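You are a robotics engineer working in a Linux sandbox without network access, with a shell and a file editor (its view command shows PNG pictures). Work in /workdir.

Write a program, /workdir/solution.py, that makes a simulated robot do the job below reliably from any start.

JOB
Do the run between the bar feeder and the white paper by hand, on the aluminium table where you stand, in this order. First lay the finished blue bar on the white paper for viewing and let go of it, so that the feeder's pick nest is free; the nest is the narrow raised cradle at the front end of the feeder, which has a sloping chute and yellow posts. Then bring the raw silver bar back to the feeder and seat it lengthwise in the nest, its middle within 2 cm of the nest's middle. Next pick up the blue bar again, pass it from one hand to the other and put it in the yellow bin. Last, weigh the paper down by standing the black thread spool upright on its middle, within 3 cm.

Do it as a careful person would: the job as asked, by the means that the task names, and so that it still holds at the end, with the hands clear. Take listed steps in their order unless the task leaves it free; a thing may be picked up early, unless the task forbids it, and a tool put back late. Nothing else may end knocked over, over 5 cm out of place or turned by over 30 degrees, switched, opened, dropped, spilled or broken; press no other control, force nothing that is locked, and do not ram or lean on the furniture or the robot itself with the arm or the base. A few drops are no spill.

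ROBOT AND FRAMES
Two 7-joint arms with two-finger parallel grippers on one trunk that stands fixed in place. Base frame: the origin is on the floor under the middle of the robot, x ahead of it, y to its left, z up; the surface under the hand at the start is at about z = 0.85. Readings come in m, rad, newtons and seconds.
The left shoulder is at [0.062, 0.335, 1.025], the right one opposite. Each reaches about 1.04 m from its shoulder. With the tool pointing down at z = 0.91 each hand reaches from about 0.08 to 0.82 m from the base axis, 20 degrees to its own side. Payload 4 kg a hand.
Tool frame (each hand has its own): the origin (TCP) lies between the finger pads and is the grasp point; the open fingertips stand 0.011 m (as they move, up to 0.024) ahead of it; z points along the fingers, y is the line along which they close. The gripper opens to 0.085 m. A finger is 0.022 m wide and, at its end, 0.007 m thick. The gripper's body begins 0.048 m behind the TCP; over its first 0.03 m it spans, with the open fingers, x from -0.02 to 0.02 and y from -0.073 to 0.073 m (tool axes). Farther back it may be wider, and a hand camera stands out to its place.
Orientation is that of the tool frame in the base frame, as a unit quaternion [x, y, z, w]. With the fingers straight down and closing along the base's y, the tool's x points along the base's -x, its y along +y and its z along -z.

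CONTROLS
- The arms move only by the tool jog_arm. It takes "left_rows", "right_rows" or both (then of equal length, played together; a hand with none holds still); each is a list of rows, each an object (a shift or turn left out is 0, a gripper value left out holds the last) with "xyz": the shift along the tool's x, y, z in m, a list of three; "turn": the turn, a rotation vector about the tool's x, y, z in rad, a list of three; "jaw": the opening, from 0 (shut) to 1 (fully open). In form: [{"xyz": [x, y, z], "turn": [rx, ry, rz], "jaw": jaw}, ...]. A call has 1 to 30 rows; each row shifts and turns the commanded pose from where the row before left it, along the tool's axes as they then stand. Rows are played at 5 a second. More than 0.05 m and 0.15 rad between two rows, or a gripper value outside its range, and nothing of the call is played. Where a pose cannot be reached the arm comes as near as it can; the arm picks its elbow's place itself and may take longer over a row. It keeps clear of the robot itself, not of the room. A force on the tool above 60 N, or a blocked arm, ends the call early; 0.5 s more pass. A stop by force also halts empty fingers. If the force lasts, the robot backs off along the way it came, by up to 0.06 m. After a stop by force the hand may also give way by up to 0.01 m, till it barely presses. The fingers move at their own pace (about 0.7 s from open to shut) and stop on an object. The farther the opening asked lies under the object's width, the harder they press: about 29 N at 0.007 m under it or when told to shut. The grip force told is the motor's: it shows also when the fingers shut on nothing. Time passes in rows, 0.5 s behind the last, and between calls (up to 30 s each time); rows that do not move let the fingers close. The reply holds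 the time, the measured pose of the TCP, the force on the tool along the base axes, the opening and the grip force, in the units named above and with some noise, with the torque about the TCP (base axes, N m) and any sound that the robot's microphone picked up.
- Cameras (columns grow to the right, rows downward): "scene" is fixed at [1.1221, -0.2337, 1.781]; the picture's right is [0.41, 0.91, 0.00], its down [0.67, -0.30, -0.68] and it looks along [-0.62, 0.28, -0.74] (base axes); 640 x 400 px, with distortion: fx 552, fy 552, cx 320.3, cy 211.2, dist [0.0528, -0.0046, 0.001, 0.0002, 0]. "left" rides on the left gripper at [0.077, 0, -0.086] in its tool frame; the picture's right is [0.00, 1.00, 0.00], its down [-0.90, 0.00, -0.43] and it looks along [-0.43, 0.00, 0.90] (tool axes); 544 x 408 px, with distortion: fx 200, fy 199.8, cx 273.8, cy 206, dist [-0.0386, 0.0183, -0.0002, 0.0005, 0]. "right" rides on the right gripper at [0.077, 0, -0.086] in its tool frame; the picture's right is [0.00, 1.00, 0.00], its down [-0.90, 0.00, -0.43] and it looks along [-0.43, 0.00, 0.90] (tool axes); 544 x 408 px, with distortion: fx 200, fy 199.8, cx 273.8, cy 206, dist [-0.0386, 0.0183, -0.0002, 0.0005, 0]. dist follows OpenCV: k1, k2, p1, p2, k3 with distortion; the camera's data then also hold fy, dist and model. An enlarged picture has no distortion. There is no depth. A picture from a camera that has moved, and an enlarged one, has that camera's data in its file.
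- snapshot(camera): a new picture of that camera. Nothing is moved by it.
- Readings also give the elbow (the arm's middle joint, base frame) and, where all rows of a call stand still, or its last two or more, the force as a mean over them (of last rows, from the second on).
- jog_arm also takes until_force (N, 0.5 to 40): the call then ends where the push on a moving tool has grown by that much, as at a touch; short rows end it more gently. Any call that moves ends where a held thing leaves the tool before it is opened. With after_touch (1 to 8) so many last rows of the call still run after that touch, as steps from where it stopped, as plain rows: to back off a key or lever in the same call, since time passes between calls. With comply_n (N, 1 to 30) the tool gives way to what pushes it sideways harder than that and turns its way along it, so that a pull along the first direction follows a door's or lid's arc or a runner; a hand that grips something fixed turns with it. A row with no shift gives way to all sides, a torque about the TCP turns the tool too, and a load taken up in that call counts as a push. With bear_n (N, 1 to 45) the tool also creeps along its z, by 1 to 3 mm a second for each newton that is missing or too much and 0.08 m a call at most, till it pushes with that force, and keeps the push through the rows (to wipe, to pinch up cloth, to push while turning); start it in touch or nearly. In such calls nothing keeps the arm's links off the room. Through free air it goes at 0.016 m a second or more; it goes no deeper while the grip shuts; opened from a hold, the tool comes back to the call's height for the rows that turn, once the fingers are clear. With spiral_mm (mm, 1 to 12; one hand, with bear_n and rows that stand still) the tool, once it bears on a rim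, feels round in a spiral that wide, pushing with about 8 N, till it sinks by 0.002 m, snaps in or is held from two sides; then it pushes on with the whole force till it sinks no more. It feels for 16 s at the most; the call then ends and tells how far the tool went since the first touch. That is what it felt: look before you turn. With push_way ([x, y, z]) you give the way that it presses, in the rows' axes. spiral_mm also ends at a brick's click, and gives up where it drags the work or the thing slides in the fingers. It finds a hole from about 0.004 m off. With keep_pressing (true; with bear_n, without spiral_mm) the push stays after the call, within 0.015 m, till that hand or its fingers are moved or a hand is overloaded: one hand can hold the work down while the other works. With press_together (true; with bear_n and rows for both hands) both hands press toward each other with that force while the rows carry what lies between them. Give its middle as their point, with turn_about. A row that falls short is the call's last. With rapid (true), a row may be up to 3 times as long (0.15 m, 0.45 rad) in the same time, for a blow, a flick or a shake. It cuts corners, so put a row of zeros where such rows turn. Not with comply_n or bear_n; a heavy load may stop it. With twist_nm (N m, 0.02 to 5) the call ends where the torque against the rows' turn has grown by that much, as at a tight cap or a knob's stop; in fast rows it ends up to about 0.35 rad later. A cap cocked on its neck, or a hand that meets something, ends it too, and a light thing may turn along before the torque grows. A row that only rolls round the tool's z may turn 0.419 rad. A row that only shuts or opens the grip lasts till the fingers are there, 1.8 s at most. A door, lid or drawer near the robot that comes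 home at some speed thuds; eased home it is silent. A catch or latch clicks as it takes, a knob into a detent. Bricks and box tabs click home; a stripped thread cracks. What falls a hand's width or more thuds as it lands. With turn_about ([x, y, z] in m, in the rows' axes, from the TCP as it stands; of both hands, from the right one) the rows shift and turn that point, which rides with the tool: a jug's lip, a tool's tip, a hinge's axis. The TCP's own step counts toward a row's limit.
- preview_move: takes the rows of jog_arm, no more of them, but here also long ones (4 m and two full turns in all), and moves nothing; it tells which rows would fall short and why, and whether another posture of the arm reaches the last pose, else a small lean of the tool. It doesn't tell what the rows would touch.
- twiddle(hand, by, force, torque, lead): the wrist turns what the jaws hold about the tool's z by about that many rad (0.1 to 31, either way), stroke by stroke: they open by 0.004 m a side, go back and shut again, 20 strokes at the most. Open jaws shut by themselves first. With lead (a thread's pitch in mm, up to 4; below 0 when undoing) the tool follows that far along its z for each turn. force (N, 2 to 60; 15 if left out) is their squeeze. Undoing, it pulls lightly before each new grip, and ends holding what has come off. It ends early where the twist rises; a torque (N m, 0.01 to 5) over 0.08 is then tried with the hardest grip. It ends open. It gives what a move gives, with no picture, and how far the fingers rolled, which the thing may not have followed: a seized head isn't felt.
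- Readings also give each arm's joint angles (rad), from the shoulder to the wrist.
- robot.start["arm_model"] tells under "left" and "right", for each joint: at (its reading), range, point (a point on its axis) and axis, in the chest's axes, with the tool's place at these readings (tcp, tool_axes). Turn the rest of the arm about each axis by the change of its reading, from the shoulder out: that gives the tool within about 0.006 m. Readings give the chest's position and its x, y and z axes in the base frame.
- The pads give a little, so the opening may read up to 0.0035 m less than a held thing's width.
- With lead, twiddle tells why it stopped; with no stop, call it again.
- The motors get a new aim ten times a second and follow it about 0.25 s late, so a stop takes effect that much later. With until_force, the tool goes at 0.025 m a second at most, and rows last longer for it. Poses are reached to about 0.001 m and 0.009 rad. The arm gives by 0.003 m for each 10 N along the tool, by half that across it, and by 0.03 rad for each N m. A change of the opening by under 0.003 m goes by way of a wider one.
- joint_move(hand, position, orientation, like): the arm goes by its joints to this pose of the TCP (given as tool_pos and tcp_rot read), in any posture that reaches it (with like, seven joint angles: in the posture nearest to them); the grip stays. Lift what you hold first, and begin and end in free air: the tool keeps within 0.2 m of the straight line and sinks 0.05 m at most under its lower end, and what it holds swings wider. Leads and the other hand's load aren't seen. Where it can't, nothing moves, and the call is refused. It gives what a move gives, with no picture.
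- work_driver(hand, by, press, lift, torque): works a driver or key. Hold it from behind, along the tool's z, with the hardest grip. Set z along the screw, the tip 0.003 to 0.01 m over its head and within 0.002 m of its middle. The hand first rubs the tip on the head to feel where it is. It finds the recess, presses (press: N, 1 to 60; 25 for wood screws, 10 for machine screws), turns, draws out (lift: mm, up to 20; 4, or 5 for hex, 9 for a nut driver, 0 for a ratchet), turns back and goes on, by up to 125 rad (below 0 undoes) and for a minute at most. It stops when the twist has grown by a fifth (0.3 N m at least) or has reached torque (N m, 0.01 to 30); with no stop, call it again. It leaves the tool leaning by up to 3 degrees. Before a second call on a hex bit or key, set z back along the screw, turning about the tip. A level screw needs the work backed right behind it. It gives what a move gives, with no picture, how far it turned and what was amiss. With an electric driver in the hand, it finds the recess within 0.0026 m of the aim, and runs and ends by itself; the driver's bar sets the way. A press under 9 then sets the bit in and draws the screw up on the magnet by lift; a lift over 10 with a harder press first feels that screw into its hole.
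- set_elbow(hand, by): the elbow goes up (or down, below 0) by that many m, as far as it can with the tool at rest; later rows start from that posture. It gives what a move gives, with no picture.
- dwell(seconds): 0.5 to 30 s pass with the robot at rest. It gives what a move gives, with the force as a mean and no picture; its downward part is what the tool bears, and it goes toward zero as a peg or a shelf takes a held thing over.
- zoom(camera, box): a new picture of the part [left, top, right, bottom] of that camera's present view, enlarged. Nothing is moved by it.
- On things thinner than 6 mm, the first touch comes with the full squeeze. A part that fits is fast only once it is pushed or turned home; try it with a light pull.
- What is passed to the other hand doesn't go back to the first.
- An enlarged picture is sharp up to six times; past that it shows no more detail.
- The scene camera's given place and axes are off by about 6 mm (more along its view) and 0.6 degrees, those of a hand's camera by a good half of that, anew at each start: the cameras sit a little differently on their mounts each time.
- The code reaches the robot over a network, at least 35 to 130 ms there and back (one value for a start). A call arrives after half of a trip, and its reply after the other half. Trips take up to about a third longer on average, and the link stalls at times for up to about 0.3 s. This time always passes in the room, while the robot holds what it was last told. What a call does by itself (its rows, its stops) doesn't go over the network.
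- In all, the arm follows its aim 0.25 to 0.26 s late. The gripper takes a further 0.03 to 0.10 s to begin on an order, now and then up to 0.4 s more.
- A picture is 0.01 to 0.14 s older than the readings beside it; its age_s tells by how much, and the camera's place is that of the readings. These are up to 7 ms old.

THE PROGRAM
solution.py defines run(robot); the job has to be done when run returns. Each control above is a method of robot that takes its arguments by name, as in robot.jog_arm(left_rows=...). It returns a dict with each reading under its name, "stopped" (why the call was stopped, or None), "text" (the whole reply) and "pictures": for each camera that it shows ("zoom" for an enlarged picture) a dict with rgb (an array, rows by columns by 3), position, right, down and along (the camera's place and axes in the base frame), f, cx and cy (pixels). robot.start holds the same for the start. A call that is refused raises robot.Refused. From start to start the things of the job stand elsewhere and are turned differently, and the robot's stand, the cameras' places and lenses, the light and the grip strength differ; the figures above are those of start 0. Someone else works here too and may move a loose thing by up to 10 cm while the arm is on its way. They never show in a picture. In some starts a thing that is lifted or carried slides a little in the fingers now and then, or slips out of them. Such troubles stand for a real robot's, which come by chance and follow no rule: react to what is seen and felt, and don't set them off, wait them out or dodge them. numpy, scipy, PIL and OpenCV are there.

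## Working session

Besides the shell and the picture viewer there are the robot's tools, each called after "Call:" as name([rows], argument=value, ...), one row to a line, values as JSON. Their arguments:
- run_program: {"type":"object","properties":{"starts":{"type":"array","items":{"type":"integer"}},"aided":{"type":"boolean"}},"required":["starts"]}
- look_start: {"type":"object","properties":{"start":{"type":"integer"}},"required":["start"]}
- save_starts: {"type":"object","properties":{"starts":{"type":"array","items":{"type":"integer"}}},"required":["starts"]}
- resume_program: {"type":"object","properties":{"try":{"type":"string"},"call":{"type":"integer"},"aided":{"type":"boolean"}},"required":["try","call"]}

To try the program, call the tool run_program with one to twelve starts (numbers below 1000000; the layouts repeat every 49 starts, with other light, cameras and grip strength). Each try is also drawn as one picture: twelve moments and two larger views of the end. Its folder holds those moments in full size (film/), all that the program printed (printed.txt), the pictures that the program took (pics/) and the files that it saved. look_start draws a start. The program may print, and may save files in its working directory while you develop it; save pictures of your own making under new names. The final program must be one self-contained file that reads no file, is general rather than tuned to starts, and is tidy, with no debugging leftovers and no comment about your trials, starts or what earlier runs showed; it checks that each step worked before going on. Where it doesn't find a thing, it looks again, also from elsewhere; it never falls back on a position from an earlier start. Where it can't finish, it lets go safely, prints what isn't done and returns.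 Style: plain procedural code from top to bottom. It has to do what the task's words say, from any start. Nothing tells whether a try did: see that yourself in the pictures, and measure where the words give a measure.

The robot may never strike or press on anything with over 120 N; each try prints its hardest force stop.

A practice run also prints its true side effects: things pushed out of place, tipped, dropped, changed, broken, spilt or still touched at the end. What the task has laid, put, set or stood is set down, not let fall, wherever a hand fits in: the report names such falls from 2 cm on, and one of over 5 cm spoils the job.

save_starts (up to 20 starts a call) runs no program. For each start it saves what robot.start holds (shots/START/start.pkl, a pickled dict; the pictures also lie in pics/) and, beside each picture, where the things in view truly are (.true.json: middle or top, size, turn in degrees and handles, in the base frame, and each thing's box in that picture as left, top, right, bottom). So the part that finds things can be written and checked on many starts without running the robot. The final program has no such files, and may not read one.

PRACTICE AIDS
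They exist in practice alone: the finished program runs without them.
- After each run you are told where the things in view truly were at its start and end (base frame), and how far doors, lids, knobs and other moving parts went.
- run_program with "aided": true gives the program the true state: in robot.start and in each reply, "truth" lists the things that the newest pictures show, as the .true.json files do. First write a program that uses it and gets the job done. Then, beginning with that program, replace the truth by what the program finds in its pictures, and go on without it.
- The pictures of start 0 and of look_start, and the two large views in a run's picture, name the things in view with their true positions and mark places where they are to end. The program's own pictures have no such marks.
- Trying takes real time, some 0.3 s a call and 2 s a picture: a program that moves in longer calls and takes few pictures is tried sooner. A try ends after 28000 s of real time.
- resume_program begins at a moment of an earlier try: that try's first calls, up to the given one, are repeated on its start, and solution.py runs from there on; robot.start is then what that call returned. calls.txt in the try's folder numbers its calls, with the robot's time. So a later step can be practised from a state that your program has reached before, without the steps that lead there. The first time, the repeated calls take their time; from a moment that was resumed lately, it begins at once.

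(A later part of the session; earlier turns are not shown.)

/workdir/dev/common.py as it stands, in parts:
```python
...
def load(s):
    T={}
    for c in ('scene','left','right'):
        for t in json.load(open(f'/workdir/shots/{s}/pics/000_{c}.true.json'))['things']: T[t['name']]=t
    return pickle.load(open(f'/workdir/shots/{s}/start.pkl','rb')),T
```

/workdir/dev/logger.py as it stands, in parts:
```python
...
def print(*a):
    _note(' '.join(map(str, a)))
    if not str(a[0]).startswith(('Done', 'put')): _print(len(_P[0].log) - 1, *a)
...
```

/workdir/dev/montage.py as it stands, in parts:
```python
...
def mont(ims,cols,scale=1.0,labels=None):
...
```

Call:
run_program(starts=[100,102,104,105,106,107,109,110,111,112,113,115], aided=false)

```text
start 100: the program ran to its end; ended at 727 s after 274 calls; force stops 0; side effects: none; picture: runs/027_start100/film.png
truly, at the start (base frame, m): finished anodised bar middle [0.793, -0.026, 0.863], turned -3.0 degrees; sheet of paper middle [0.668, -0.099, 0.85]; raw aluminium bar middle [0.354, -0.009, 0.862], turned -90.0 degrees; bar feeder middle [0.968, 0.332, 0.981], turned -90.0 degrees; done bin top [0.617, -0.46, 0.854], turned -119.0 degrees; thread spool middle [0.666, 0.363, 0.895], turned 37.0 degrees; part-used thread spool middle [0.42, 0.206, 0.895], turned -90.0 degrees
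truly, at the end (base frame, m): finished anodised bar middle [0.616, -0.461, 0.866], turned -88.0 degrees; sheet of paper middle [0.669, -0.095, 0.85]; raw aluminium bar middle [0.763, 0.237, 0.926], turned -90.0 degrees; bar feeder middle [0.968, 0.332, 0.981], turned -90.0 degrees; done bin top [0.617, -0.46, 0.854], turned -119.0 degrees; thread spool middle [0.665, -0.095, 0.895], turned 140.0 degrees; part-used thread spool middle [0.42, 0.206, 0.895], turned -90.0 degrees; yellow parts bin middle [0.617, -0.46, 0.912], turned -119.0 degrees
truly, parts that move: feeder ram slides from 0 (shut) to 124 (open) mm: 0 at the start, 0 to 0 on the way, 0 at the end
Done: find the things on the table.
Trouble: the blue bar slipped out of the left hand.
Done: lay the blue bar on the paper.
Trouble: the raw bar slipped out of the left hand.
Trouble: the raw bar slipped out of the left hand.
Done: seat the raw bar in the nest.
Trouble: the blue bar slipped out of the left hand.
Trouble: the blue bar has slid in the fingers.
Done: pass the blue bar to the other hand and put it in the bin.
Trouble: the black spool slipped out of the left hand.
Done: stand the black spool on the paper.

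start 102: the program ran to its end; ended at 425 s after 155 calls; force stops 0; side effects: none; picture: runs/027_start102/film.png
truly, at the start (base frame, m): finished anodised bar middle [0.793, 0.236, 0.935], turned 13.0 degrees; sheet of paper middle [0.668, -0.098, 0.85]; raw aluminium bar middle [0.473, 0.003, 0.862], turned -90.0 degrees; bar feeder middle [0.968, 0.332, 0.981], turned -90.0 degrees; done bin top [0.432, -0.513, 0.854], turned 19.0 degrees; thread spool middle [0.47, 0.425, 0.895], turned 49.0 degrees; part-used thread spool middle [0.341, 0.18, 0.895], turned -90.0 degrees
truly, at the end (base frame, m): finished anodised bar middle [0.422, -0.517, 0.866], turned -172.0 degrees; sheet of paper middle [0.667, -0.097, 0.85]; raw aluminium bar middle [0.765, 0.237, 0.926], turned -90.0 degrees; bar feeder middle [0.968, 0.332, 0.981], turned -90.0 degrees; done bin top [0.432, -0.513, 0.854], turned 19.0 degrees; thread spool middle [0.67, -0.097, 0.895], turned -117.0 degrees; yellow parts bin middle [0.432, -0.513, 0.912], turned 19.0 degrees; part-used thread spool middle [0.341, 0.18, 0.895], turned -90.0 degrees
truly, parts that move: feeder ram slides from 0 (shut) to 124 (open) mm: 0 at the start, 0 to 0 on the way, 0 at the end; main switch turns from 0 (shut) to 90 (open) degrees: 90 at the start, 90 to 90 on the way, 90 at the end
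Done: find the things on the table.
Done: lay the blue bar on the paper.
Done: seat the raw bar in the nest.
Done: pass the blue bar to the other hand and put it in the bin.
Done: stand the black spool on the paper.

start 104: the program ran to its end; ended at 587 s after 225 calls; force stops 0; side effects: none; picture: runs/027_start104/film.png
truly, at the start (base frame, m): finished anodised bar middle [0.787, 0.254, 0.936], turned -153.0 degrees; sheet of paper middle [0.668, -0.098, 0.85]; raw aluminium bar middle [0.518, 0.055, 0.862], turned -90.0 degrees; bar feeder middle [0.968, 0.332, 0.981], turned -90.0 degrees; done bin top [0.705, -0.35, 0.854], turned 80.0 degrees; thread spool middle [0.552, 0.429, 0.895], turned -47.0 degrees; part-used thread spool middle [0.369, 0.18, 0.895], turned -90.0 degrees
truly, at the end (base frame, m): finished anodised bar middle [0.707, -0.345, 0.866], turned -22.0 degrees; sheet of paper middle [0.668, -0.098, 0.85]; raw aluminium bar middle [0.765, 0.237, 0.926], turned -90.0 degrees; bar feeder middle [0.968, 0.332, 0.981], turned -90.0 degrees; done bin top [0.705, -0.35, 0.854], turned 80.0 degrees; thread spool middle [0.669, -0.095, 0.895], turned -108.0 degrees; part-used thread spool middle [0.369, 0.18, 0.895], turned -90.0 degrees; yellow parts bin middle [0.705, -0.35, 0.912], turned 80.0 degrees
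truly, parts that move: feeder ram slides from 0 (shut) to 124 (open) mm: 0 at the start, 0 to 0 on the way, 0 at the end; main switch turns from 0 (shut) to 90 (open) degrees: 90 at the start, 90 to 90 on the way, 90 at the end
Done: find the things on the table.
Trouble: the blue bar slipped out of the left hand.
Done: lay the blue bar on the paper.
Done: seat the raw bar in the nest.
Trouble: the blue bar slipped out of the right hand.
Done: pass the blue bar to the other hand and put it in the bin.
Trouble: the black spool slipped out of the left hand.
Done: stand the black spool on the paper.

start 105: the program ran to its end; ended at 426 s after 154 calls; force stops 0; side effects: none; picture: runs/027_start105/film.png
truly, at the start (base frame, m): finished anodised bar middle [0.746, 0.137, 0.863], turned -90.0 degrees; sheet of paper middle [0.668, -0.051, 0.85]; raw aluminium bar middle [0.432, 0.13, 0.862], turned -90.0 degrees; bar feeder middle [0.968, 0.382, 0.981], turned -90.0 degrees; done bin top [0.592, -0.327, 0.854], turned 13.0 degrees; thread spool middle [0.604, 0.255, 0.895], turned -104.0 degrees; part-used thread spool middle [0.346, 0.23, 0.895], turned -90.0 degrees
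truly, at the end (base frame, m): finished anodised bar middle [0.603, -0.326, 0.866], turned -127.0 degrees; sheet of paper middle [0.669, -0.051, 0.85]; raw aluminium bar middle [0.767, 0.287, 0.926], turned -90.0 degrees; bar feeder middle [0.968, 0.382, 0.981], turned -90.0 degrees; done bin top [0.592, -0.327, 0.854], turned 13.0 degrees; thread spool middle [0.668, -0.05, 0.895], turned -140.0 degrees; part-used thread spool middle [0.346, 0.23, 0.895], turned -90.0 degrees; yellow parts bin middle [0.592, -0.327, 0.912], turned 13.0 degrees; computer plug middle [0.38, -0.7, 0.838], turned -90.0 degrees
truly, parts that move: feeder ram slides from 0 (shut) to 124 (open) mm: 0 at the start, 0 to 0 on the way, 0 at the end; main switch turns from 0 (shut) to 90 (open) degrees: 90 at the start, 90 to 90 on the way, 90 at the end
Done: find the things on the table.
Done: lay the blue bar on the paper.
Done: seat the raw bar in the nest.
Done: pass the blue bar to the other hand and put it in the bin.
Done: stand the black spool on the paper.

start 106: the program ran to its end; ended at 469 s after 172 calls; force stops 0; side effects: none; picture: runs/027_start106/film.png
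truly, at the start (base frame, m): finished anodised bar middle [0.746, 0.179, 0.862], turned 95.0 degrees; sheet of paper middle [0.668, -0.098, 0.85]; raw aluminium bar middle [0.541, 0.107, 0.862], turned -90.0 degrees; bar feeder middle [0.968, 0.332, 0.981], turned -90.0 degrees; done bin top [0.418, -0.322, 0.854], turned -151.0 degrees; thread spool middle [0.506, 0.325, 0.895], turned 40.0 degrees; part-used thread spool middle [0.33, 0.18, 0.895], turned -90.0 degrees; yellow parts bin middle [0.418, -0.322, 0.912], turned -151.0 degrees
truly, at the end (base frame, m): finished anodised bar middle [0.417, -0.318, 0.866], turned 159.0 degrees; sheet of paper middle [0.667, -0.097, 0.85]; raw aluminium bar middle [0.769, 0.237, 0.926], turned -90.0 degrees; bar feeder middle [0.968, 0.332, 0.981], turned -90.0 degrees; done bin top [0.418, -0.322, 0.854], turned -151.0 degrees; thread spool middle [0.665, -0.095, 0.895], turned 42.0 degrees; yellow parts bin middle [0.418, -0.322, 0.912], turned -151.0 degrees; part-used thread spool middle [0.33, 0.18, 0.895], turned -90.0 degrees
truly, parts that move: feeder ram slides from 0 (shut) to 124 (open) mm: 0 at the start, 0 to 0 on the way, 0 at the end; main switch turns from 0 (shut) to 90 (open) degrees: 90 at the start, 90 to 90 on the way, 90 at the end
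Done: find the things on the table.
Done: lay the blue bar on the paper.
Done: seat the raw bar in the nest.
Done: pass the blue bar to the other hand and put it in the bin.
Done: stand the black spool on the paper.

start 107: the program ran to its end; ended at 562 s after 203 calls; force stops 0; side effects: none; picture: runs/027_start107/film.png
truly, at the start (base frame, m): finished anodised bar middle [0.712, 0.152, 0.862], turned 144.0 degrees; sheet of paper middle [0.668, -0.098, 0.85]; raw aluminium bar middle [0.389, 0.045, 0.862], turned -90.0 degrees; bar feeder middle [0.968, 0.332, 0.981], turned -90.0 degrees; done bin top [0.518, -0.508, 0.854], turned -170.0 degrees; thread spool middle [0.405, 0.452, 0.895], turned -103.0 degrees; part-used thread spool middle [0.358, 0.18, 0.895], turned -90.0 degrees
truly, at the end (base frame, m): finished anodised bar middle [0.527, -0.506, 0.866], turned -24.0 degrees; sheet of paper middle [0.666, -0.098, 0.85]; raw aluminium bar middle [0.766, 0.237, 0.926], turned -90.0 degrees; bar feeder middle [0.968, 0.332, 0.981], turned -90.0 degrees; done bin top [0.518, -0.508, 0.854], turned -170.0 degrees; thread spool middle [0.668, -0.099, 0.895], turned 161.0 degrees; yellow parts bin middle [0.518, -0.508, 0.912], turned -170.0 degrees; part-used thread spool middle [0.358, 0.18, 0.895], turned -90.0 degrees
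truly, parts that move: feeder ram slides from 0 (shut) to 124 (open) mm: 0 at the start, 0 to 0 on the way, 0 at the end; main switch turns from 0 (shut) to 90 (open) degrees: 90 at the start, 90 to 90 on the way, 90 at the end
Done: find the things on the table.
Done: lay the blue bar on the paper.
Trouble: the raw bar slipped out of the left hand.
Done: seat the raw bar in the nest.
Trouble: the blue bar slipped out of the left hand.
Done: pass the blue bar to the other hand and put it in the bin.
Done: stand the black spool on the paper.

start 109: the program ran to its end; ended at 443 s after 167 calls; force stops 0; side effects: none; picture: runs/027_start109/film.png
truly, at the start (base frame, m): finished anodised bar middle [0.805, 0.09, 0.862], turned -172.0 degrees; sheet of paper middle [0.668, -0.098, 0.85]; raw aluminium bar middle [0.512, 0.156, 0.862], turned -90.0 degrees; bar feeder middle [0.968, 0.332, 0.981], turned -90.0 degrees; done bin top [0.638, -0.515, 0.854], turned 155.0 degrees; thread spool middle [0.495, 0.265, 0.895], turned -175.0 degrees; part-used thread spool middle [0.385, 0.18, 0.895], turned -90.0 degrees
truly, at the end (base frame, m): finished anodised bar middle [0.642, -0.516, 0.866], turned -89.0 degrees; sheet of paper middle [0.668, -0.099, 0.85]; raw aluminium bar middle [0.763, 0.237, 0.926], turned -90.0 degrees; bar feeder middle [0.968, 0.332, 0.981], turned -90.0 degrees; done bin top [0.638, -0.515, 0.854], turned 155.0 degrees; thread spool middle [0.668, -0.101, 0.895], turned 79.0 degrees; part-used thread spool middle [0.385, 0.18, 0.895], turned -90.0 degrees; yellow parts bin middle [0.638, -0.515, 0.912], turned 155.0 degrees; computer plug middle [0.38, -0.75, 0.838], turned -90.0 degrees
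truly, parts that move: feeder ram slides from 0 (shut) to 124 (open) mm: 0 at the start, 0 to 0 on the way, 0 at the end; main switch turns from 0 (shut) to 90 (open) degrees: 90 at the start, 90 to 90 on the way, 90 at the end; escape key slides from 0 (shut) to 3 (open) mm: -0 at the start, -0 to -0 on the way, -0 at the end; f-one key slides from 0 (shut) to 3 (open) mm: -0 at the start, -0 to -0 on the way, -0 at the end; f-two key slides from 0 (shut) to 3 (open) mm: -0 at the start, -0 to -0 on the way, -0 at the end
Done: find the things on the table.
Done: lay the blue bar on the paper.
Trouble: the raw bar has been moved.
Done: seat the raw bar in the nest.
Done: pass the blue bar to the other hand and put it in the bin.
Done: stand the black spool on the paper.

start 110: the program ran to its end; ended at 405 s after 143 calls; force stops 0; side effects: none; picture: runs/027_start110/film.png
truly, at the start (base frame, m): finished anodised bar middle [0.777, 0.294, 0.935], turned -175.0 degrees; sheet of paper middle [0.668, -0.048, 0.85]; raw aluminium bar middle [0.381, 0.1, 0.862], turned -90.0 degrees; bar feeder middle [0.968, 0.382, 0.981], turned -90.0 degrees; done bin top [0.482, -0.387, 0.854], turned -5.0 degrees; thread spool middle [0.419, 0.551, 0.895], turned -27.0 degrees; part-used thread spool middle [0.342, 0.23, 0.895], turned -90.0 degrees
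truly, at the end (base frame, m): finished anodised bar middle [0.482, -0.387, 0.866], turned 52.0 degrees; sheet of paper middle [0.668, -0.049, 0.85]; raw aluminium bar middle [0.763, 0.287, 0.926], turned -90.0 degrees; bar feeder middle [0.968, 0.382, 0.981], turned -90.0 degrees; done bin top [0.482, -0.387, 0.854], turned -5.0 degrees; thread spool middle [0.668, -0.049, 0.895], turned -123.0 degrees; yellow parts bin middle [0.482, -0.387, 0.912], turned -5.0 degrees; part-used thread spool middle [0.342, 0.23, 0.895], turned -90.0 degrees; computer plug middle [0.38, -0.7, 0.838], turned -90.0 degrees
truly, parts that move: feeder ram slides from 0 (shut) to 124 (open) mm: 0 at the start, 0 to 0 on the way, 0 at the end; main switch turns from 0 (shut) to 90 (open) degrees: 90 at the start, 90 to 90 on the way, 90 at the end
Done: find the things on the table.
Done: lay the blue bar on the paper.
Done: seat the raw bar in the nest.
Done: pass the blue bar to the other hand and put it in the bin.
Done: stand the black spool on the paper.

start 111: the program ran to its end; ended at 2626 s after 1073 calls; force stops 0; side effects: paper was pushed out of place; picture: runs/027_start111/film.png
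truly, at the start (base frame, m): finished anodised bar middle [0.765, 0.169, 0.884], turned 0.0 degrees; sheet of paper middle [0.668, -0.098, 0.85]; raw aluminium bar middle [0.393, 0.015, 0.862], turned -90.0 degrees; bar feeder middle [0.968, 0.332, 0.981], turned -90.0 degrees; done bin top [0.421, -0.529, 0.854], turned 110.0 degrees; thread spool middle [0.487, 0.461, 0.895], turned 27.0 degrees; part-used thread spool middle [0.391, 0.18, 0.895], turned -90.0 degrees
truly, at the end (base frame, m): finished anodised bar middle [0.422, -0.534, 0.866], turned -30.0 degrees; sheet of paper middle [0.734, -0.038, 0.878]; raw aluminium bar middle [0.767, 0.237, 0.926], turned -90.0 degrees; bar feeder middle [0.968, 0.332, 0.981], turned -90.0 degrees; done bin top [0.421, -0.529, 0.854], turned 110.0 degrees; thread spool middle [0.744, -0.062, 0.901], turned -136.0 degrees; yellow parts bin middle [0.421, -0.529, 0.912], turned 110.0 degrees; part-used thread spool middle [0.391, 0.18, 0.895], turned -90.0 degrees
truly, parts that move: feeder ram slides from 0 (shut) to 124 (open) mm: 0 at the start, 0 to 0 on the way, 0 at the end; main switch turns from 0 (shut) to 90 (open) degrees: 90 at the start, 90 to 90 on the way, 90 at the end
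Done: find the things on the table.
Trouble: the blue bar has been moved.
Trouble: the blue bar slipped out of the left hand.
Trouble: the blue bar slipped out of the left hand.
Done: lay the blue bar on the paper.
Done: seat the raw bar in the nest.
Trouble: the blue bar slipped out of the left hand.
Done: pass the blue bar to the other hand and put it in the bin.
Trouble: the black spool can't be brought to the paper.
Trouble: the black spool can't be brought to the paper.
Trouble: the black spool can't be brought to the paper.
Trouble: the black spool slipped out of the left hand.
Trouble: the black spool has been moved.
Trouble: the black spool has been moved.
Trouble: the black spool can't be brought to the paper.
Trouble: the black spool can't be brought to the paper.
Trouble: the black spool has been moved.
Trouble: the black spool slipped out of the left hand.
Trouble: the black spool has been moved.
Trouble: the black spool has been moved.
Trouble: the black spool has been moved.
Trouble: the black spool can't be found.
Trouble: the black spool can't be found.
Not done: stand the black spool on the paper.

start 112: the program ran to its end; ended at 394 s after 150 calls; force stops 0; side effects: none; picture: runs/027_start112/film.png
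truly, at the start (base frame, m): finished anodised bar middle [0.723, 0.186, 0.862], turned 10.0 degrees; sheet of paper middle [0.668, -0.048, 0.85]; raw aluminium bar middle [0.485, 0.075, 0.862], turned -90.0 degrees; bar feeder middle [0.968, 0.382, 0.981], turned -90.0 degrees; done bin top [0.54, -0.43, 0.854], turned -155.0 degrees; thread spool middle [0.651, 0.349, 0.895], turned 90.0 degrees; part-used thread spool middle [0.389, 0.23, 0.895], turned -90.0 degrees
truly, at the end (base frame, m): finished anodised bar middle [0.54, -0.429, 0.866], turned 76.0 degrees; sheet of paper middle [0.668, -0.048, 0.85]; raw aluminium bar middle [0.765, 0.287, 0.926], turned -90.0 degrees; bar feeder middle [0.968, 0.382, 0.981], turned -90.0 degrees; done bin top [0.54, -0.43, 0.854], turned -155.0 degrees; thread spool middle [0.669, -0.05, 0.895], turned 24.0 degrees; part-used thread spool middle [0.389, 0.23, 0.895], turned -90.0 degrees; yellow parts bin middle [0.54, -0.43, 0.912], turned -155.0 degrees; computer plug middle [0.38, -0.7, 0.838], turned -90.0 degrees
truly, parts that move: feeder ram slides from 0 (shut) to 124 (open) mm: 0 at the start, 0 to 0 on the way, 0 at the end; main switch turns from 0 (shut) to 90 (open) degrees: 90 at the start, 90 to 90 on the way, 90 at the end
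Done: find the things on the table.
Done: lay the blue bar on the paper.
Done: seat the raw bar in the nest.
Done: pass the blue bar to the other hand and put it in the bin.
Done: stand the black spool on the paper.

start 113: the program ran to its end; ended at 553 s after 209 calls; force stops 0; side effects: none; picture: runs/027_start113/film.png
truly, at the start (base frame, m): finished anodised bar middle [0.72, 0.288, 0.862], turned -168.0 degrees; sheet of paper middle [0.568, 0.102, 0.85]; raw aluminium bar middle [0.372, 0.193, 0.862], turned -90.0 degrees; bar feeder middle [0.868, 0.532, 0.981], turned -90.0 degrees; done bin top [0.311, -0.137, 0.854], turned 112.0 degrees; thread spool middle [0.393, 0.586, 0.895], turned -46.0 degrees; part-used thread spool middle [0.263, 0.38, 0.895], turned -90.0 degrees; yellow parts bin middle [0.311, -0.137, 0.912], turned 112.0 degrees
truly, at the end (base frame, m): finished anodised bar middle [0.31, -0.138, 0.866], turned -168.0 degrees; sheet of paper middle [0.565, 0.1, 0.85]; raw aluminium bar middle [0.663, 0.437, 0.926], turned -90.0 degrees; bar feeder middle [0.868, 0.532, 0.981], turned -90.0 degrees; done bin top [0.311, -0.137, 0.854], turned 112.0 degrees; thread spool middle [0.568, 0.102, 0.895], turned -71.0 degrees; part-used thread spool middle [0.263, 0.38, 0.895], turned -90.0 degrees; yellow parts bin middle [0.311, -0.137, 0.912], turned 112.0 degrees; desk computer middle [0.673, -0.575, 1.074], turned -90.0 degrees; power lead middle [0.486, -0.551, 0.836]; computer plug middle [0.28, -0.55, 0.838], turned -90.0 degrees
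truly, parts that move: feeder ram slides from 0 (shut) to 124 (open) mm: 0 at the start, 0 to 0 on the way, 0 at the end
Done: find the things on the table.
Trouble: the blue bar slipped out of the left hand.
Done: lay the blue bar on the paper.
Done: seat the raw bar in the nest.
Done: pass the blue bar to the other hand and put it in the bin.
Trouble: the black spool slipped out of the left hand.
Done: stand the black spool on the paper.

start 115: the program ran to its end; ended at 410 s after 156 calls; force stops 0; side effects: none; picture: runs/027_start115/film.png
truly, at the start (base frame, m): finished anodised bar middle [0.811, 0.237, 0.926], turned -90.0 degrees; sheet of paper middle [0.718, -0.098, 0.85]; raw aluminium bar middle [0.554, 0.195, 0.862], turned -90.0 degrees; bar feeder middle [1.018, 0.332, 0.981], turned -90.0 degrees; done bin top [0.477, -0.317, 0.854], turned 26.0 degrees; thread spool middle [0.522, 0.485, 0.895], turned 157.0 degrees; part-used thread spool middle [0.445, 0.18, 0.895], turned -90.0 degrees; yellow parts bin middle [0.477, -0.317, 0.912], turned 26.0 degrees
truly, at the end (base frame, m): finished anodised bar middle [0.475, -0.317, 0.866], turned 107.0 degrees; sheet of paper middle [0.719, -0.098, 0.85]; raw aluminium bar middle [0.813, 0.237, 0.926], turned -90.0 degrees; bar feeder middle [1.018, 0.332, 0.981], turned -90.0 degrees; done bin top [0.477, -0.317, 0.854], turned 26.0 degrees; thread spool middle [0.717, -0.096, 0.895], turned 21.0 degrees; part-used thread spool middle [0.445, 0.18, 0.895], turned -90.0 degrees; yellow parts bin middle [0.477, -0.317, 0.912], turned 26.0 degrees; computer plug middle [0.43, -0.75, 0.838], turned -90.0 degrees
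truly, parts that move: feeder ram slides from 0 (shut) to 124 (open) mm: 0 at the start, 0 to 0 on the way, 0 at the end; main switch turns from 0 (shut) to 90 (open) degrees: 90 at the start, 90 to 90 on the way, 90 at the end
Done: find the things on the table.
Done: lay the blue bar on the paper.
Done: seat the raw bar in the nest.
Done: pass the blue bar to the other hand and put it in the bin.
Done: stand the black spool on the paper.
```

View /workdir/runs/027_start111/film.png

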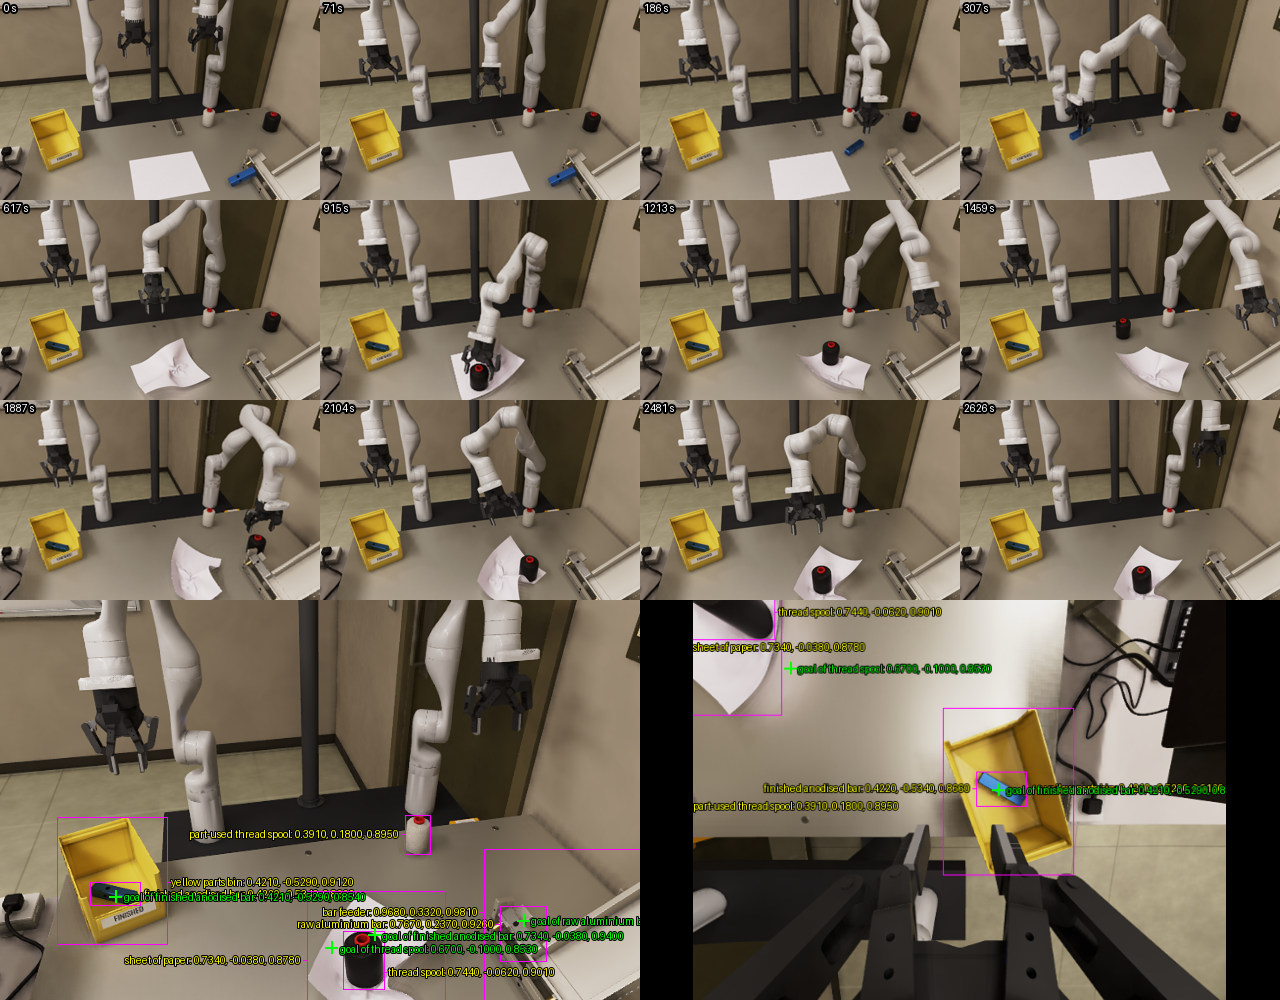

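```bash
cd /workdir; md5sum solution.py; pgrep -f stress.py; tail -n +23 dev/f1.txt | cut -c1-220; ls runs/027_start111/film; ls runs/027_start111/pics | grep png | wc -l; python3 - <<'EOF'
import json,glob,numpy as np,re
np.set_printoptions(precision=3,suppress=True)
F=sorted(glob.glob('/workdir/runs/027_start111/pics/*.json'),key=lambda f:int(re.search(r'/(\d+)_',f[-20:])[1]))
print(len(F),json.load(open(F[50])).keys())
for f in F[44:92]:
    j=json.load(open(f));p=np.array(j['position']);a=np.array(j['along']);print(f.split('/')[-1][:-5],np.round(p+a*(0.88-p[2])/a[2],2)[:2],'%.2f'%p[2],end=' | ')
EOF
```

```text
c2899040d8fa19841959dca52bc255c1  solution.py
18 1 blac[0.65 0.27] raw [0.4  0.07] 39s c90 q3 1.0 elb 0 
20 1 blac[0.56 0.26] blue[0.85 0.14] 39s c91 q3 0.8 elb 0 
22 1 blac[0.48 0.32] 44s c88 q3 0.9 elb 0 
24 1 blac[0.89 0.49] raw [0.63 0.13] 47s c90 q3 0.6 elb 0 
26 1 blac[0.51 0.39] blue[0.88 0.15] 259s c89 q3 0.9 elb 0 
28 1 blac[0.51 0.23] 160s c89 q3 0.6 elb 0 
30 1 blac[0.48 0.31] 157s c89 q3 0.8 elb 0 
32 1 blac[0.62 0.32] raw [ 0.47 -0.02] 163s c89 q3 0.6 elb 0 
34 1 blac[0.62 0.16] raw [ 0.48 -0.06] 165s c89 q3 0.7 elb 0 
36 1 blac[0.48 0.48] 190s c91 q3 0.9 elb 0 LIMIT j6 0.01 survey/unwind | LIMIT j6 0.01 survey/set_opening | LIMIT j6 0.01 survey/look_round/go_to_lookout
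38 1 blac[0.45 0.24] raw [0.38 0.06] 82s c90 q3 0.7 elb 0 
40 1 blac[0.45 0.37] raw [0.45 0.09] 65s c88 q3 0.9 elb 0 
42 1 blac[0.65 0.41] raw [0.43 0.17] 66s c89 q3 1.0 elb 0 
46 1 blac[0.45 0.22] raw [0.56 0.12] 73s c89 q3 0.8 elb 0 
48 1 blac[0.54 0.3 ] blue[0.77 0.27] 76s c89 q3 0.8 elb 0 
41 1 blac[0.54 0.29] 58s c89 q3 0.7 elb 0 
43 1 blac[0.57 0.47] raw [0.4  0.01] 62s c88 q3 0.8 elb 0 
45 1 blac[0.54 0.39] 73s c89 q3 0.9 elb 0 
47 1 blac[0.57 0.16] raw [0.48 0.01] 57s c89 q3 0.8 elb 0 
00_0s.png
01_71s.png
02_186s.png
03_307s.png
04_617s.png
05_915s.png
06_1213s.png
07_1459s.png
08_1887s.png
09_2104s.png
10_2481s.png
11_2626s.png
351
351 dict_keys(['position', 'right', 'down', 'along', 'f', 'cx', 'cy', 'age_s'])
117_zoom [ 0.55 -0.06] 1.15 | 119_zoom [0.54 0.08] 1.13 | 122_zoom [0.5  0.06] 1.10 | 124_zoom [0.51 0.  ] 1.12 | 126_zoom [0.49 0.09] 1.14 | 128_zoom [0.47 0.09] 1.10 | 131_zoom [0.53 0.05] 1.11 | 134_zoom [0.59 0.08] 1.03 | 140_zoom [0.59 0.08] 1.03 | 143_zoom [ 0.44 -0.27] 1.03 | 154_zoom [ 0.43 -0.27] 1.04 | 160_zoom [ 0.44 -0.27] 1.03 | 164_zoom [ 0.68 -0.11] 1.03 | 173_zoom [ 0.68 -0.11] 1.04 | 175_zoom [ 0.58 -0.04] 1.20 | 177_zoom [ 0.55 -0.06] 1.15 | 180_zoom [0.41 0.01] 1.04 | 186_zoom [0.41 0.01] 1.04 | 189_zoom [0.78 0.28] 1.06 | 198_zoom [0.78 0.27] 1.07 | 201_zoom [ 0.66 -0.1 ] 1.03 | 209_zoom [ 0.66 -0.1 ] 1.03 | 210_zoom [ 0.66 -0.1 ] 1.03 | 215_zoom [ 0.53 -0.01] 1.13 | 217_zoom [ 0.5  -0.02] 1.10 | 219_zoom [ 0.56 -0.01] 1.12 | 221_zoom [0.6  0.01] 1.14 | 223_zoom [ 0.56 -0.  ] 1.11 | 225_zoom [ 0.61 -0.03] 1.13 | 229_zoom [ 0.67 -0.04] 1.01 | 236_zoom [ 0.67 -0.04] 1.01 | 237_zoom [ 0.67 -0.04] 1.01 | 243_zoom [ 0.52 -0.1 ] 1.02 | 253_zoom [ 0.41 -0.55] 1.12 | 254_right [ 0.41 -0.55] 1.12 | 264_zoom [ 0.41 -0.55] 1.13 | 267_zoom [ 0.56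 -0.1 ] 1.20 | 269_zoom [ 0.53 -0.11] 1.15 | 270_scene [ 0.23 -0.02] 1.65 | 271_left [ 0.53 -0.11] 1.15 | 273_zoom [ 0.59 -0.1 ] 1.20 | 275_zoom [ 0.56 -0.1 ] 1.15 | 277_zoom [0.56 0.03] 1.21 | 279_zoom [0.51 0.04] 1.15 | 281_left [0.51 0.2 ] 1.31 | 283_left [0.77 0.26] 1.31 | 286_zoom [ 0.58 -0.09] 1.21 | 288_zoom [ 0.55 -0.1 ] 1.15 | 
```

```bash
cd /workdir && md5sum solution.py && wc -l solution.py src/*.py && ls runs/027_start111 && cat runs/027_start111/printed.txt && cat dev/montage.py
```

```text
c2899040d8fa19841959dca52bc255c1  solution.py
  1716 solution.py
   464 src/a_base.py
   473 src/b_fit.py
   292 src/c_plan.py
   487 src/d_act.py
  3432 total
calls.txt
film
film.png
pics
printed.txt
solution.py
Done: find the things on the table.
Trouble: the blue bar has been moved.
Trouble: the blue bar slipped out of the left hand.
Trouble: the blue bar slipped out of the left hand.
Done: lay the blue bar on the paper.
Done: seat the raw bar in the nest.
Trouble: the blue bar slipped out of the left hand.
Done: pass the blue bar to the other hand and put it in the bin.
Trouble: the black spool can't be brought to the paper.
Trouble: the black spool can't be brought to the paper.
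Trouble: the black spool can't be brought to the paper.
Trouble: the black spool slipped out of the left hand.
Trouble: the black spool has been moved.
Trouble: the black spool has been moved.
Trouble: the black spool can't be brought to the paper.
Trouble: the black spool can't be brought to the paper.
Trouble: the black spool has been moved.
Trouble: the black spool slipped out of the left hand.
Trouble: the black spool has been moved.
Trouble: the black spool has been moved.
Trouble: the black spool has been moved.
Trouble: the black spool can't be found.
Trouble: the black spool can't be found.
Not done: stand the black spool on the paper.
import sys,pickle,cv2,numpy as np
def mont(ims,cols,scale=1.0,labels=None):
    out=[]
    for i,im in enumerate(ims):
        im=cv2.resize(im,None,fx=scale,fy=scale,interpolation=cv2.INTER_AREA if scale<1 else cv2.INTER_CUBIC).copy()
        if labels: cv2.putText(im,str(labels[i]),(4,18),0,0.6,(255,0,255),2)
        out.append(im)
    h=max(i.shape[0] for i in out);w=max(i.shape[1] for i in out)
    out=[np.pad(i,((0,h-i.shape[0]),(0,w-i.shape[1]),(0,0))) for i in out]
    while len(out)%cols: out.append(np.zeros_like(out[0]))
    return np.vstack([np.hstack(out[i:i+cols]) for i in range(0,len(out),cols)])
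if __name__=='__main__':
    cam=sys.argv[1];a,b=int(sys.argv[2]),int(sys.argv[3])
    ims=[pickle.load(open(f'shots/{s}/start.pkl','rb'))['pictures'][cam]['rgb'] for s in range(a,b)]
    cv2.imwrite(sys.argv[4],mont(ims,3,1.0,list(range(a,b)))[:,:,::-1])
```

```bash
cd /workdir && ls runs/027_start111/pics | grep png | tr '\n' ' ' && sed -n 195,275p runs/027_start111/calls.txt | cut -c1-220
```

```text
000_left.png 000_right.png 000_scene.png 001_scene.png 006_right.png 007_zoom.png 009_right.png 010_zoom.png 016_left.png 017_zoom.png 019_left.png 020_zoom.png 023_zoom.png 027_zoom.png 029_zoom.png 032_zoom.png 034_zoom.png 035_scene.png 036_left.png 039_zoom.png 041_zoom.png 044_zoom.png 046_zoom.png 047_scene.png 048_left.png 051_zoom.png 053_zoom.png 056_zoom.png 058_zoom.png 061_zoom.png 065_zoom.png 067_zoom.png 070_zoom.png 074_zoom.png 082_zoom.png 086_zoom.png 091_zoom.png 093_zoom.png 096_zoom.png 098_zoom.png 1000_zoom.png 1002_zoom.png 1004_zoom.png 1006_zoom.png 1008_left.png 100_zoom.png 1010_left.png 1012_zoom.png 1014_zoom.png 1018_zoom.png 1020_zoom.png 1022_zoom.png 1024_zoom.png 1026_left.png 1028_left.png 1030_zoom.png 1032_zoom.png 1034_zoom.png 1036_zoom.png 1038_zoom.png 1040_zoom.png 1043_right.png 1045_right.png 1047_right.png 1049_right.png 104_zoom.png 1053_zoom.png 1055_zoom.png 1057_zoom.png 1059_zoom.png 1061_zoom.png 1063_zoom.png 1065_zoom.png 1067_zoom.png 1068_scene.png 1069_left.png 1071_zoom.png 1073_zoom.png 1075_zoom.png 1077_zoom.png 1079_left.png 1081_left.png 1083_zoom.png 1085_zoom.png 1087_zoom.png 1089_zoom.png 1091_zoom.png 1093_zoom.png 1095_left.png 1097_left.png 1099_zoom.png 1101_zoom.png 1103_zoom.png 1105_zoom.png 1107_zoom.png 1109_zoom.png 110_zoom.png 1112_right.png 1114_right.png 1116_right.png 1118_right.png 1121_zoom.png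 1123_zoom.png 1126_zoom.png 1128_zoom.png 115_zoom.png 117_zoom.png 119_zoom.png 122_zoom.png 124_zoom.png 126_zoom.png 128_zoom.png 131_zoom.png 134_zoom.png 140_zoom.png 143_zoom.png 154_zoom.png 160_zoom.png 164_zoom.png 173_zoom.png 175_zoom.png 177_zoom.png 180_zoom.png 186_zoom.png 189_zoom.png 198_zoom.png 201_zoom.png 209_zoom.png 210_zoom.png 215_zoom.png 217_zoom.png 219_zoom.png 221_zoom.png 223_zoom.png 225_zoom.png 229_zoom.png 236_zoom.png 237_zoom.png 243_zoom.png 253_zoom.png 254_right.png 264_zoom.png 267_zoom.png 269_zoom.png 270_scene.png 271_left.png 273_zoom.png 275_zoom.png 277_zoom.png 279_zoom.png 281_left.png 283_left.png 286_zoom.png 288_zoom.png 290_zoom.png 292_zoom.png 294_zoom.png 296_zoom.png 298_zoom.png 300_zoom.png 304_zoom.png 322_zoom.png 338_zoom.png 355_zoom.png 357_zoom.png 358_scene.png 359_left.png 361_zoom.png 363_zoom.png 365_zoom.png 367_zoom.png 369_left.png 371_left.png 373_zoom.png 375_zoom.png 377_zoom.png 379_zoom.png 384_zoom.png 400_zoom.png 417_zoom.png 431_zoom.png 433_zoom.png 435_zoom.png 437_zoom.png 440_zoom.png 457_zoom.png 474_zoom.png 488_zoom.png 490_zoom.png 491_scene.png 492_left.png 494_zoom.png 496_zoom.png 498_zoom.png 500_zoom.png 502_left.png 504_left.png 506_zoom.png 508_zoom.png 510_zoom.png 512_zoom.png 514_zoom.png 516_zoom.png 518_zoom.png 520_zoom.png 524_zoom.png 534_zoom.png 536_zoom.png 537_scene.png 538_left.png 540_zoom.png 542_zoom.png 544_zoom.png 546_zoom.png 550_zoom.png 554_zoom.png 556_zoom.png 558_zoom.png 560_zoom.png 563_zoom.png 581_zoom.png 583_zoom.png 585_zoom.png 587_zoom.png 589_zoom.png 592_zoom.png 607_zoom.png 622_zoom.png 640_zoom.png 642_zoom.png 643_scene.png 644_left.png 646_zoom.png 648_zoom.png 650_zoom.png 652_zoom.png 654_left.png 656_left.png 658_zoom.png 660_zoom.png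 662_zoom.png 664_zoom.png 666_zoom.png 668_zoom.png 671_left.png 673_left.png 675_zoom.png 677_zoom.png 680_zoom.png 682_zoom.png 684_zoom.png 686_zoom.png 688_zoom.png 690_zoom.png 693_zoom.png 708_zoom.png 724_zoom.png 738_zoom.png 740_zoom.png 741_scene.png 742_left.png 744_zoom.png 746_zoom.png 748_zoom.png 750_zoom.png 751_scene.png 752_left.png 754_zoom.png 756_zoom.png 760_zoom.png 762_zoom.png 764_left.png 766_left.png 768_zoom.png 770_zoom.png 774_zoom.png 776_zoom.png 778_zoom.png 780_zoom.png 782_zoom.png 783_scene.png 784_left.png 786_zoom.png 788_zoom.png 792_zoom.png 794_zoom.png 796_left.png 798_left.png 800_zoom.png 802_zoom.png 805_zoom.png 821_zoom.png 831_zoom.png 833_zoom.png 834_scene.png 835_left.png 837_zoom.png 839_zoom.png 841_zoom.png 843_zoom.png 846_left.png 848_left.png 850_zoom.png 852_zoom.png 854_zoom.png 856_zoom.png 857_scene.png 858_left.png 860_zoom.png 862_zoom.png 865_zoom.png 879_zoom.png 897_zoom.png 901_zoom.png 903_zoom.png 905_zoom.png 907_zoom.png 908_scene.png 909_left.png 911_zoom.png 913_zoom.png 917_zoom.png 919_zoom.png 921_zoom.png 923_zoom.png 925_zoom.png 926_scene.png 927_left.png 929_zoom.png 931_zoom.png 934_zoom.png 949_zoom.png 965_zoom.png 967_zoom.png 969_zoom.png 970_scene.png 971_left.png 973_zoom.png 975_zoom.png 977_zoom.png 979_zoom.png 981_left.png 983_left.png 985_zoom.png 988_zoom.png 990_zoom.png 992_zoom.png 994_zoom.png 996_zoom.png 997_scene.png 998_left.png 195 490.1 s jog_arm
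196 490.2 s zoom
197 492.1 s jog_arm
198 493.2 s jog_arm
199 494.3 s jog_arm
200 498.0 s jog_arm
201 499.2 s jog_arm
202 502.0 s jog_arm
203 502.1 s zoom
204 507.9 s zoom
205 526.7 s jog_arm
206 528.7 s jog_arm
207 530.1 s jog_arm
208 534.5 s jog_arm
209 534.6 s zoom
210 541.6 s jog_arm
211 546.2 s jog_arm
212 547.6 s jog_arm
213 549.5 s jog_arm
214 553.4 s jog_arm
215 557.7 s jog_arm
216 566.8 s jog_arm
217 567.8 s jog_arm
218 568.0 s zoom
219 573.4 s snapshot
220 575.7 s jog_arm
221 576.8 s jog_arm
222 577.9 s jog_arm
223 584.5 s jog_arm
224 588.6 s jog_arm
225 590.3 s jog_arm
226 591.5 s jog_arm
227 598.2 s jog_arm
228 598.3 s zoom
229 605.3 s jog_arm
230 611.6 s jog_arm
231 611.7 s zoom
232 615.0 s jog_arm
233 615.1 s zoom
234 617.4 s snapshot
235 617.6 s snapshot
236 623.0 s jog_arm
237 623.1 s zoom
238 626.3 s jog_arm
239 626.4 s zoom
240 632.1 s jog_arm
241 632.2 s zoom
242 636.1 s jog_arm
243 636.2 s zoom
244 642.1 s jog_arm
245 642.3 s snapshot
246 645.0 s jog_arm
247 645.2 s snapshot
248 652.1 s jog_arm
249 652.2 s zoom
250 655.4 s jog_arm
251 655.5 s zoom
252 661.3 s jog_arm
253 661.4 s zoom
254 665.8 s jog_arm
255 666.0 s zoom
256 673.0 s jog_arm
257 673.1 s zoom
258 674.8 s jog_arm
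259 674.9 s zoom
260 681.1 s jog_arm
261 681.3 s zoom
262 685.2 s jog_arm
263 685.3 s zoom
264 691.5 s jog_arm
265 694.5 s jog_arm
266 694.6 s zoom
267 696.0 s jog_arm
268 697.0 s jog_arm
269 701.9 s jog_arm
270 703.1 s jog_arm
271 706.5 s jog_arm
272 712.4 s jog_arm
273 713.4 s jog_arm
274 715.3 s jog_arm
275 716.5 s jog_arm
```

```bash
cd /workdir && python3 -c "
import sys;sys.path.insert(0,'dev')
from montage import mont
import cv2
n=[173,177,186,189,198,201,209,210,215,219,225,229,236,237,264,267]
ims=[cv2.imread(f'runs/027_start111/pics/{k:03d}_zoom.png') for k in n]
print([i.shape for i in ims])
ims=[cv2.resize(i,(420,315)) for i in ims]
cv2.imwrite('dev/v.png',mont(ims,4,1.0,n))
"
```

```text
[(410, 544, 3), (410, 544, 3), (410, 544, 3), (410, 544, 3), (410, 544, 3), (410, 544, 3), (410, 544, 3), (410, 544, 3), (410, 544, 3), (410, 544, 3), (410, 544, 3), (410, 544, 3), (410, 544, 3), (410, 544, 3), (410, 544, 3), (410, 544, 3)]
```

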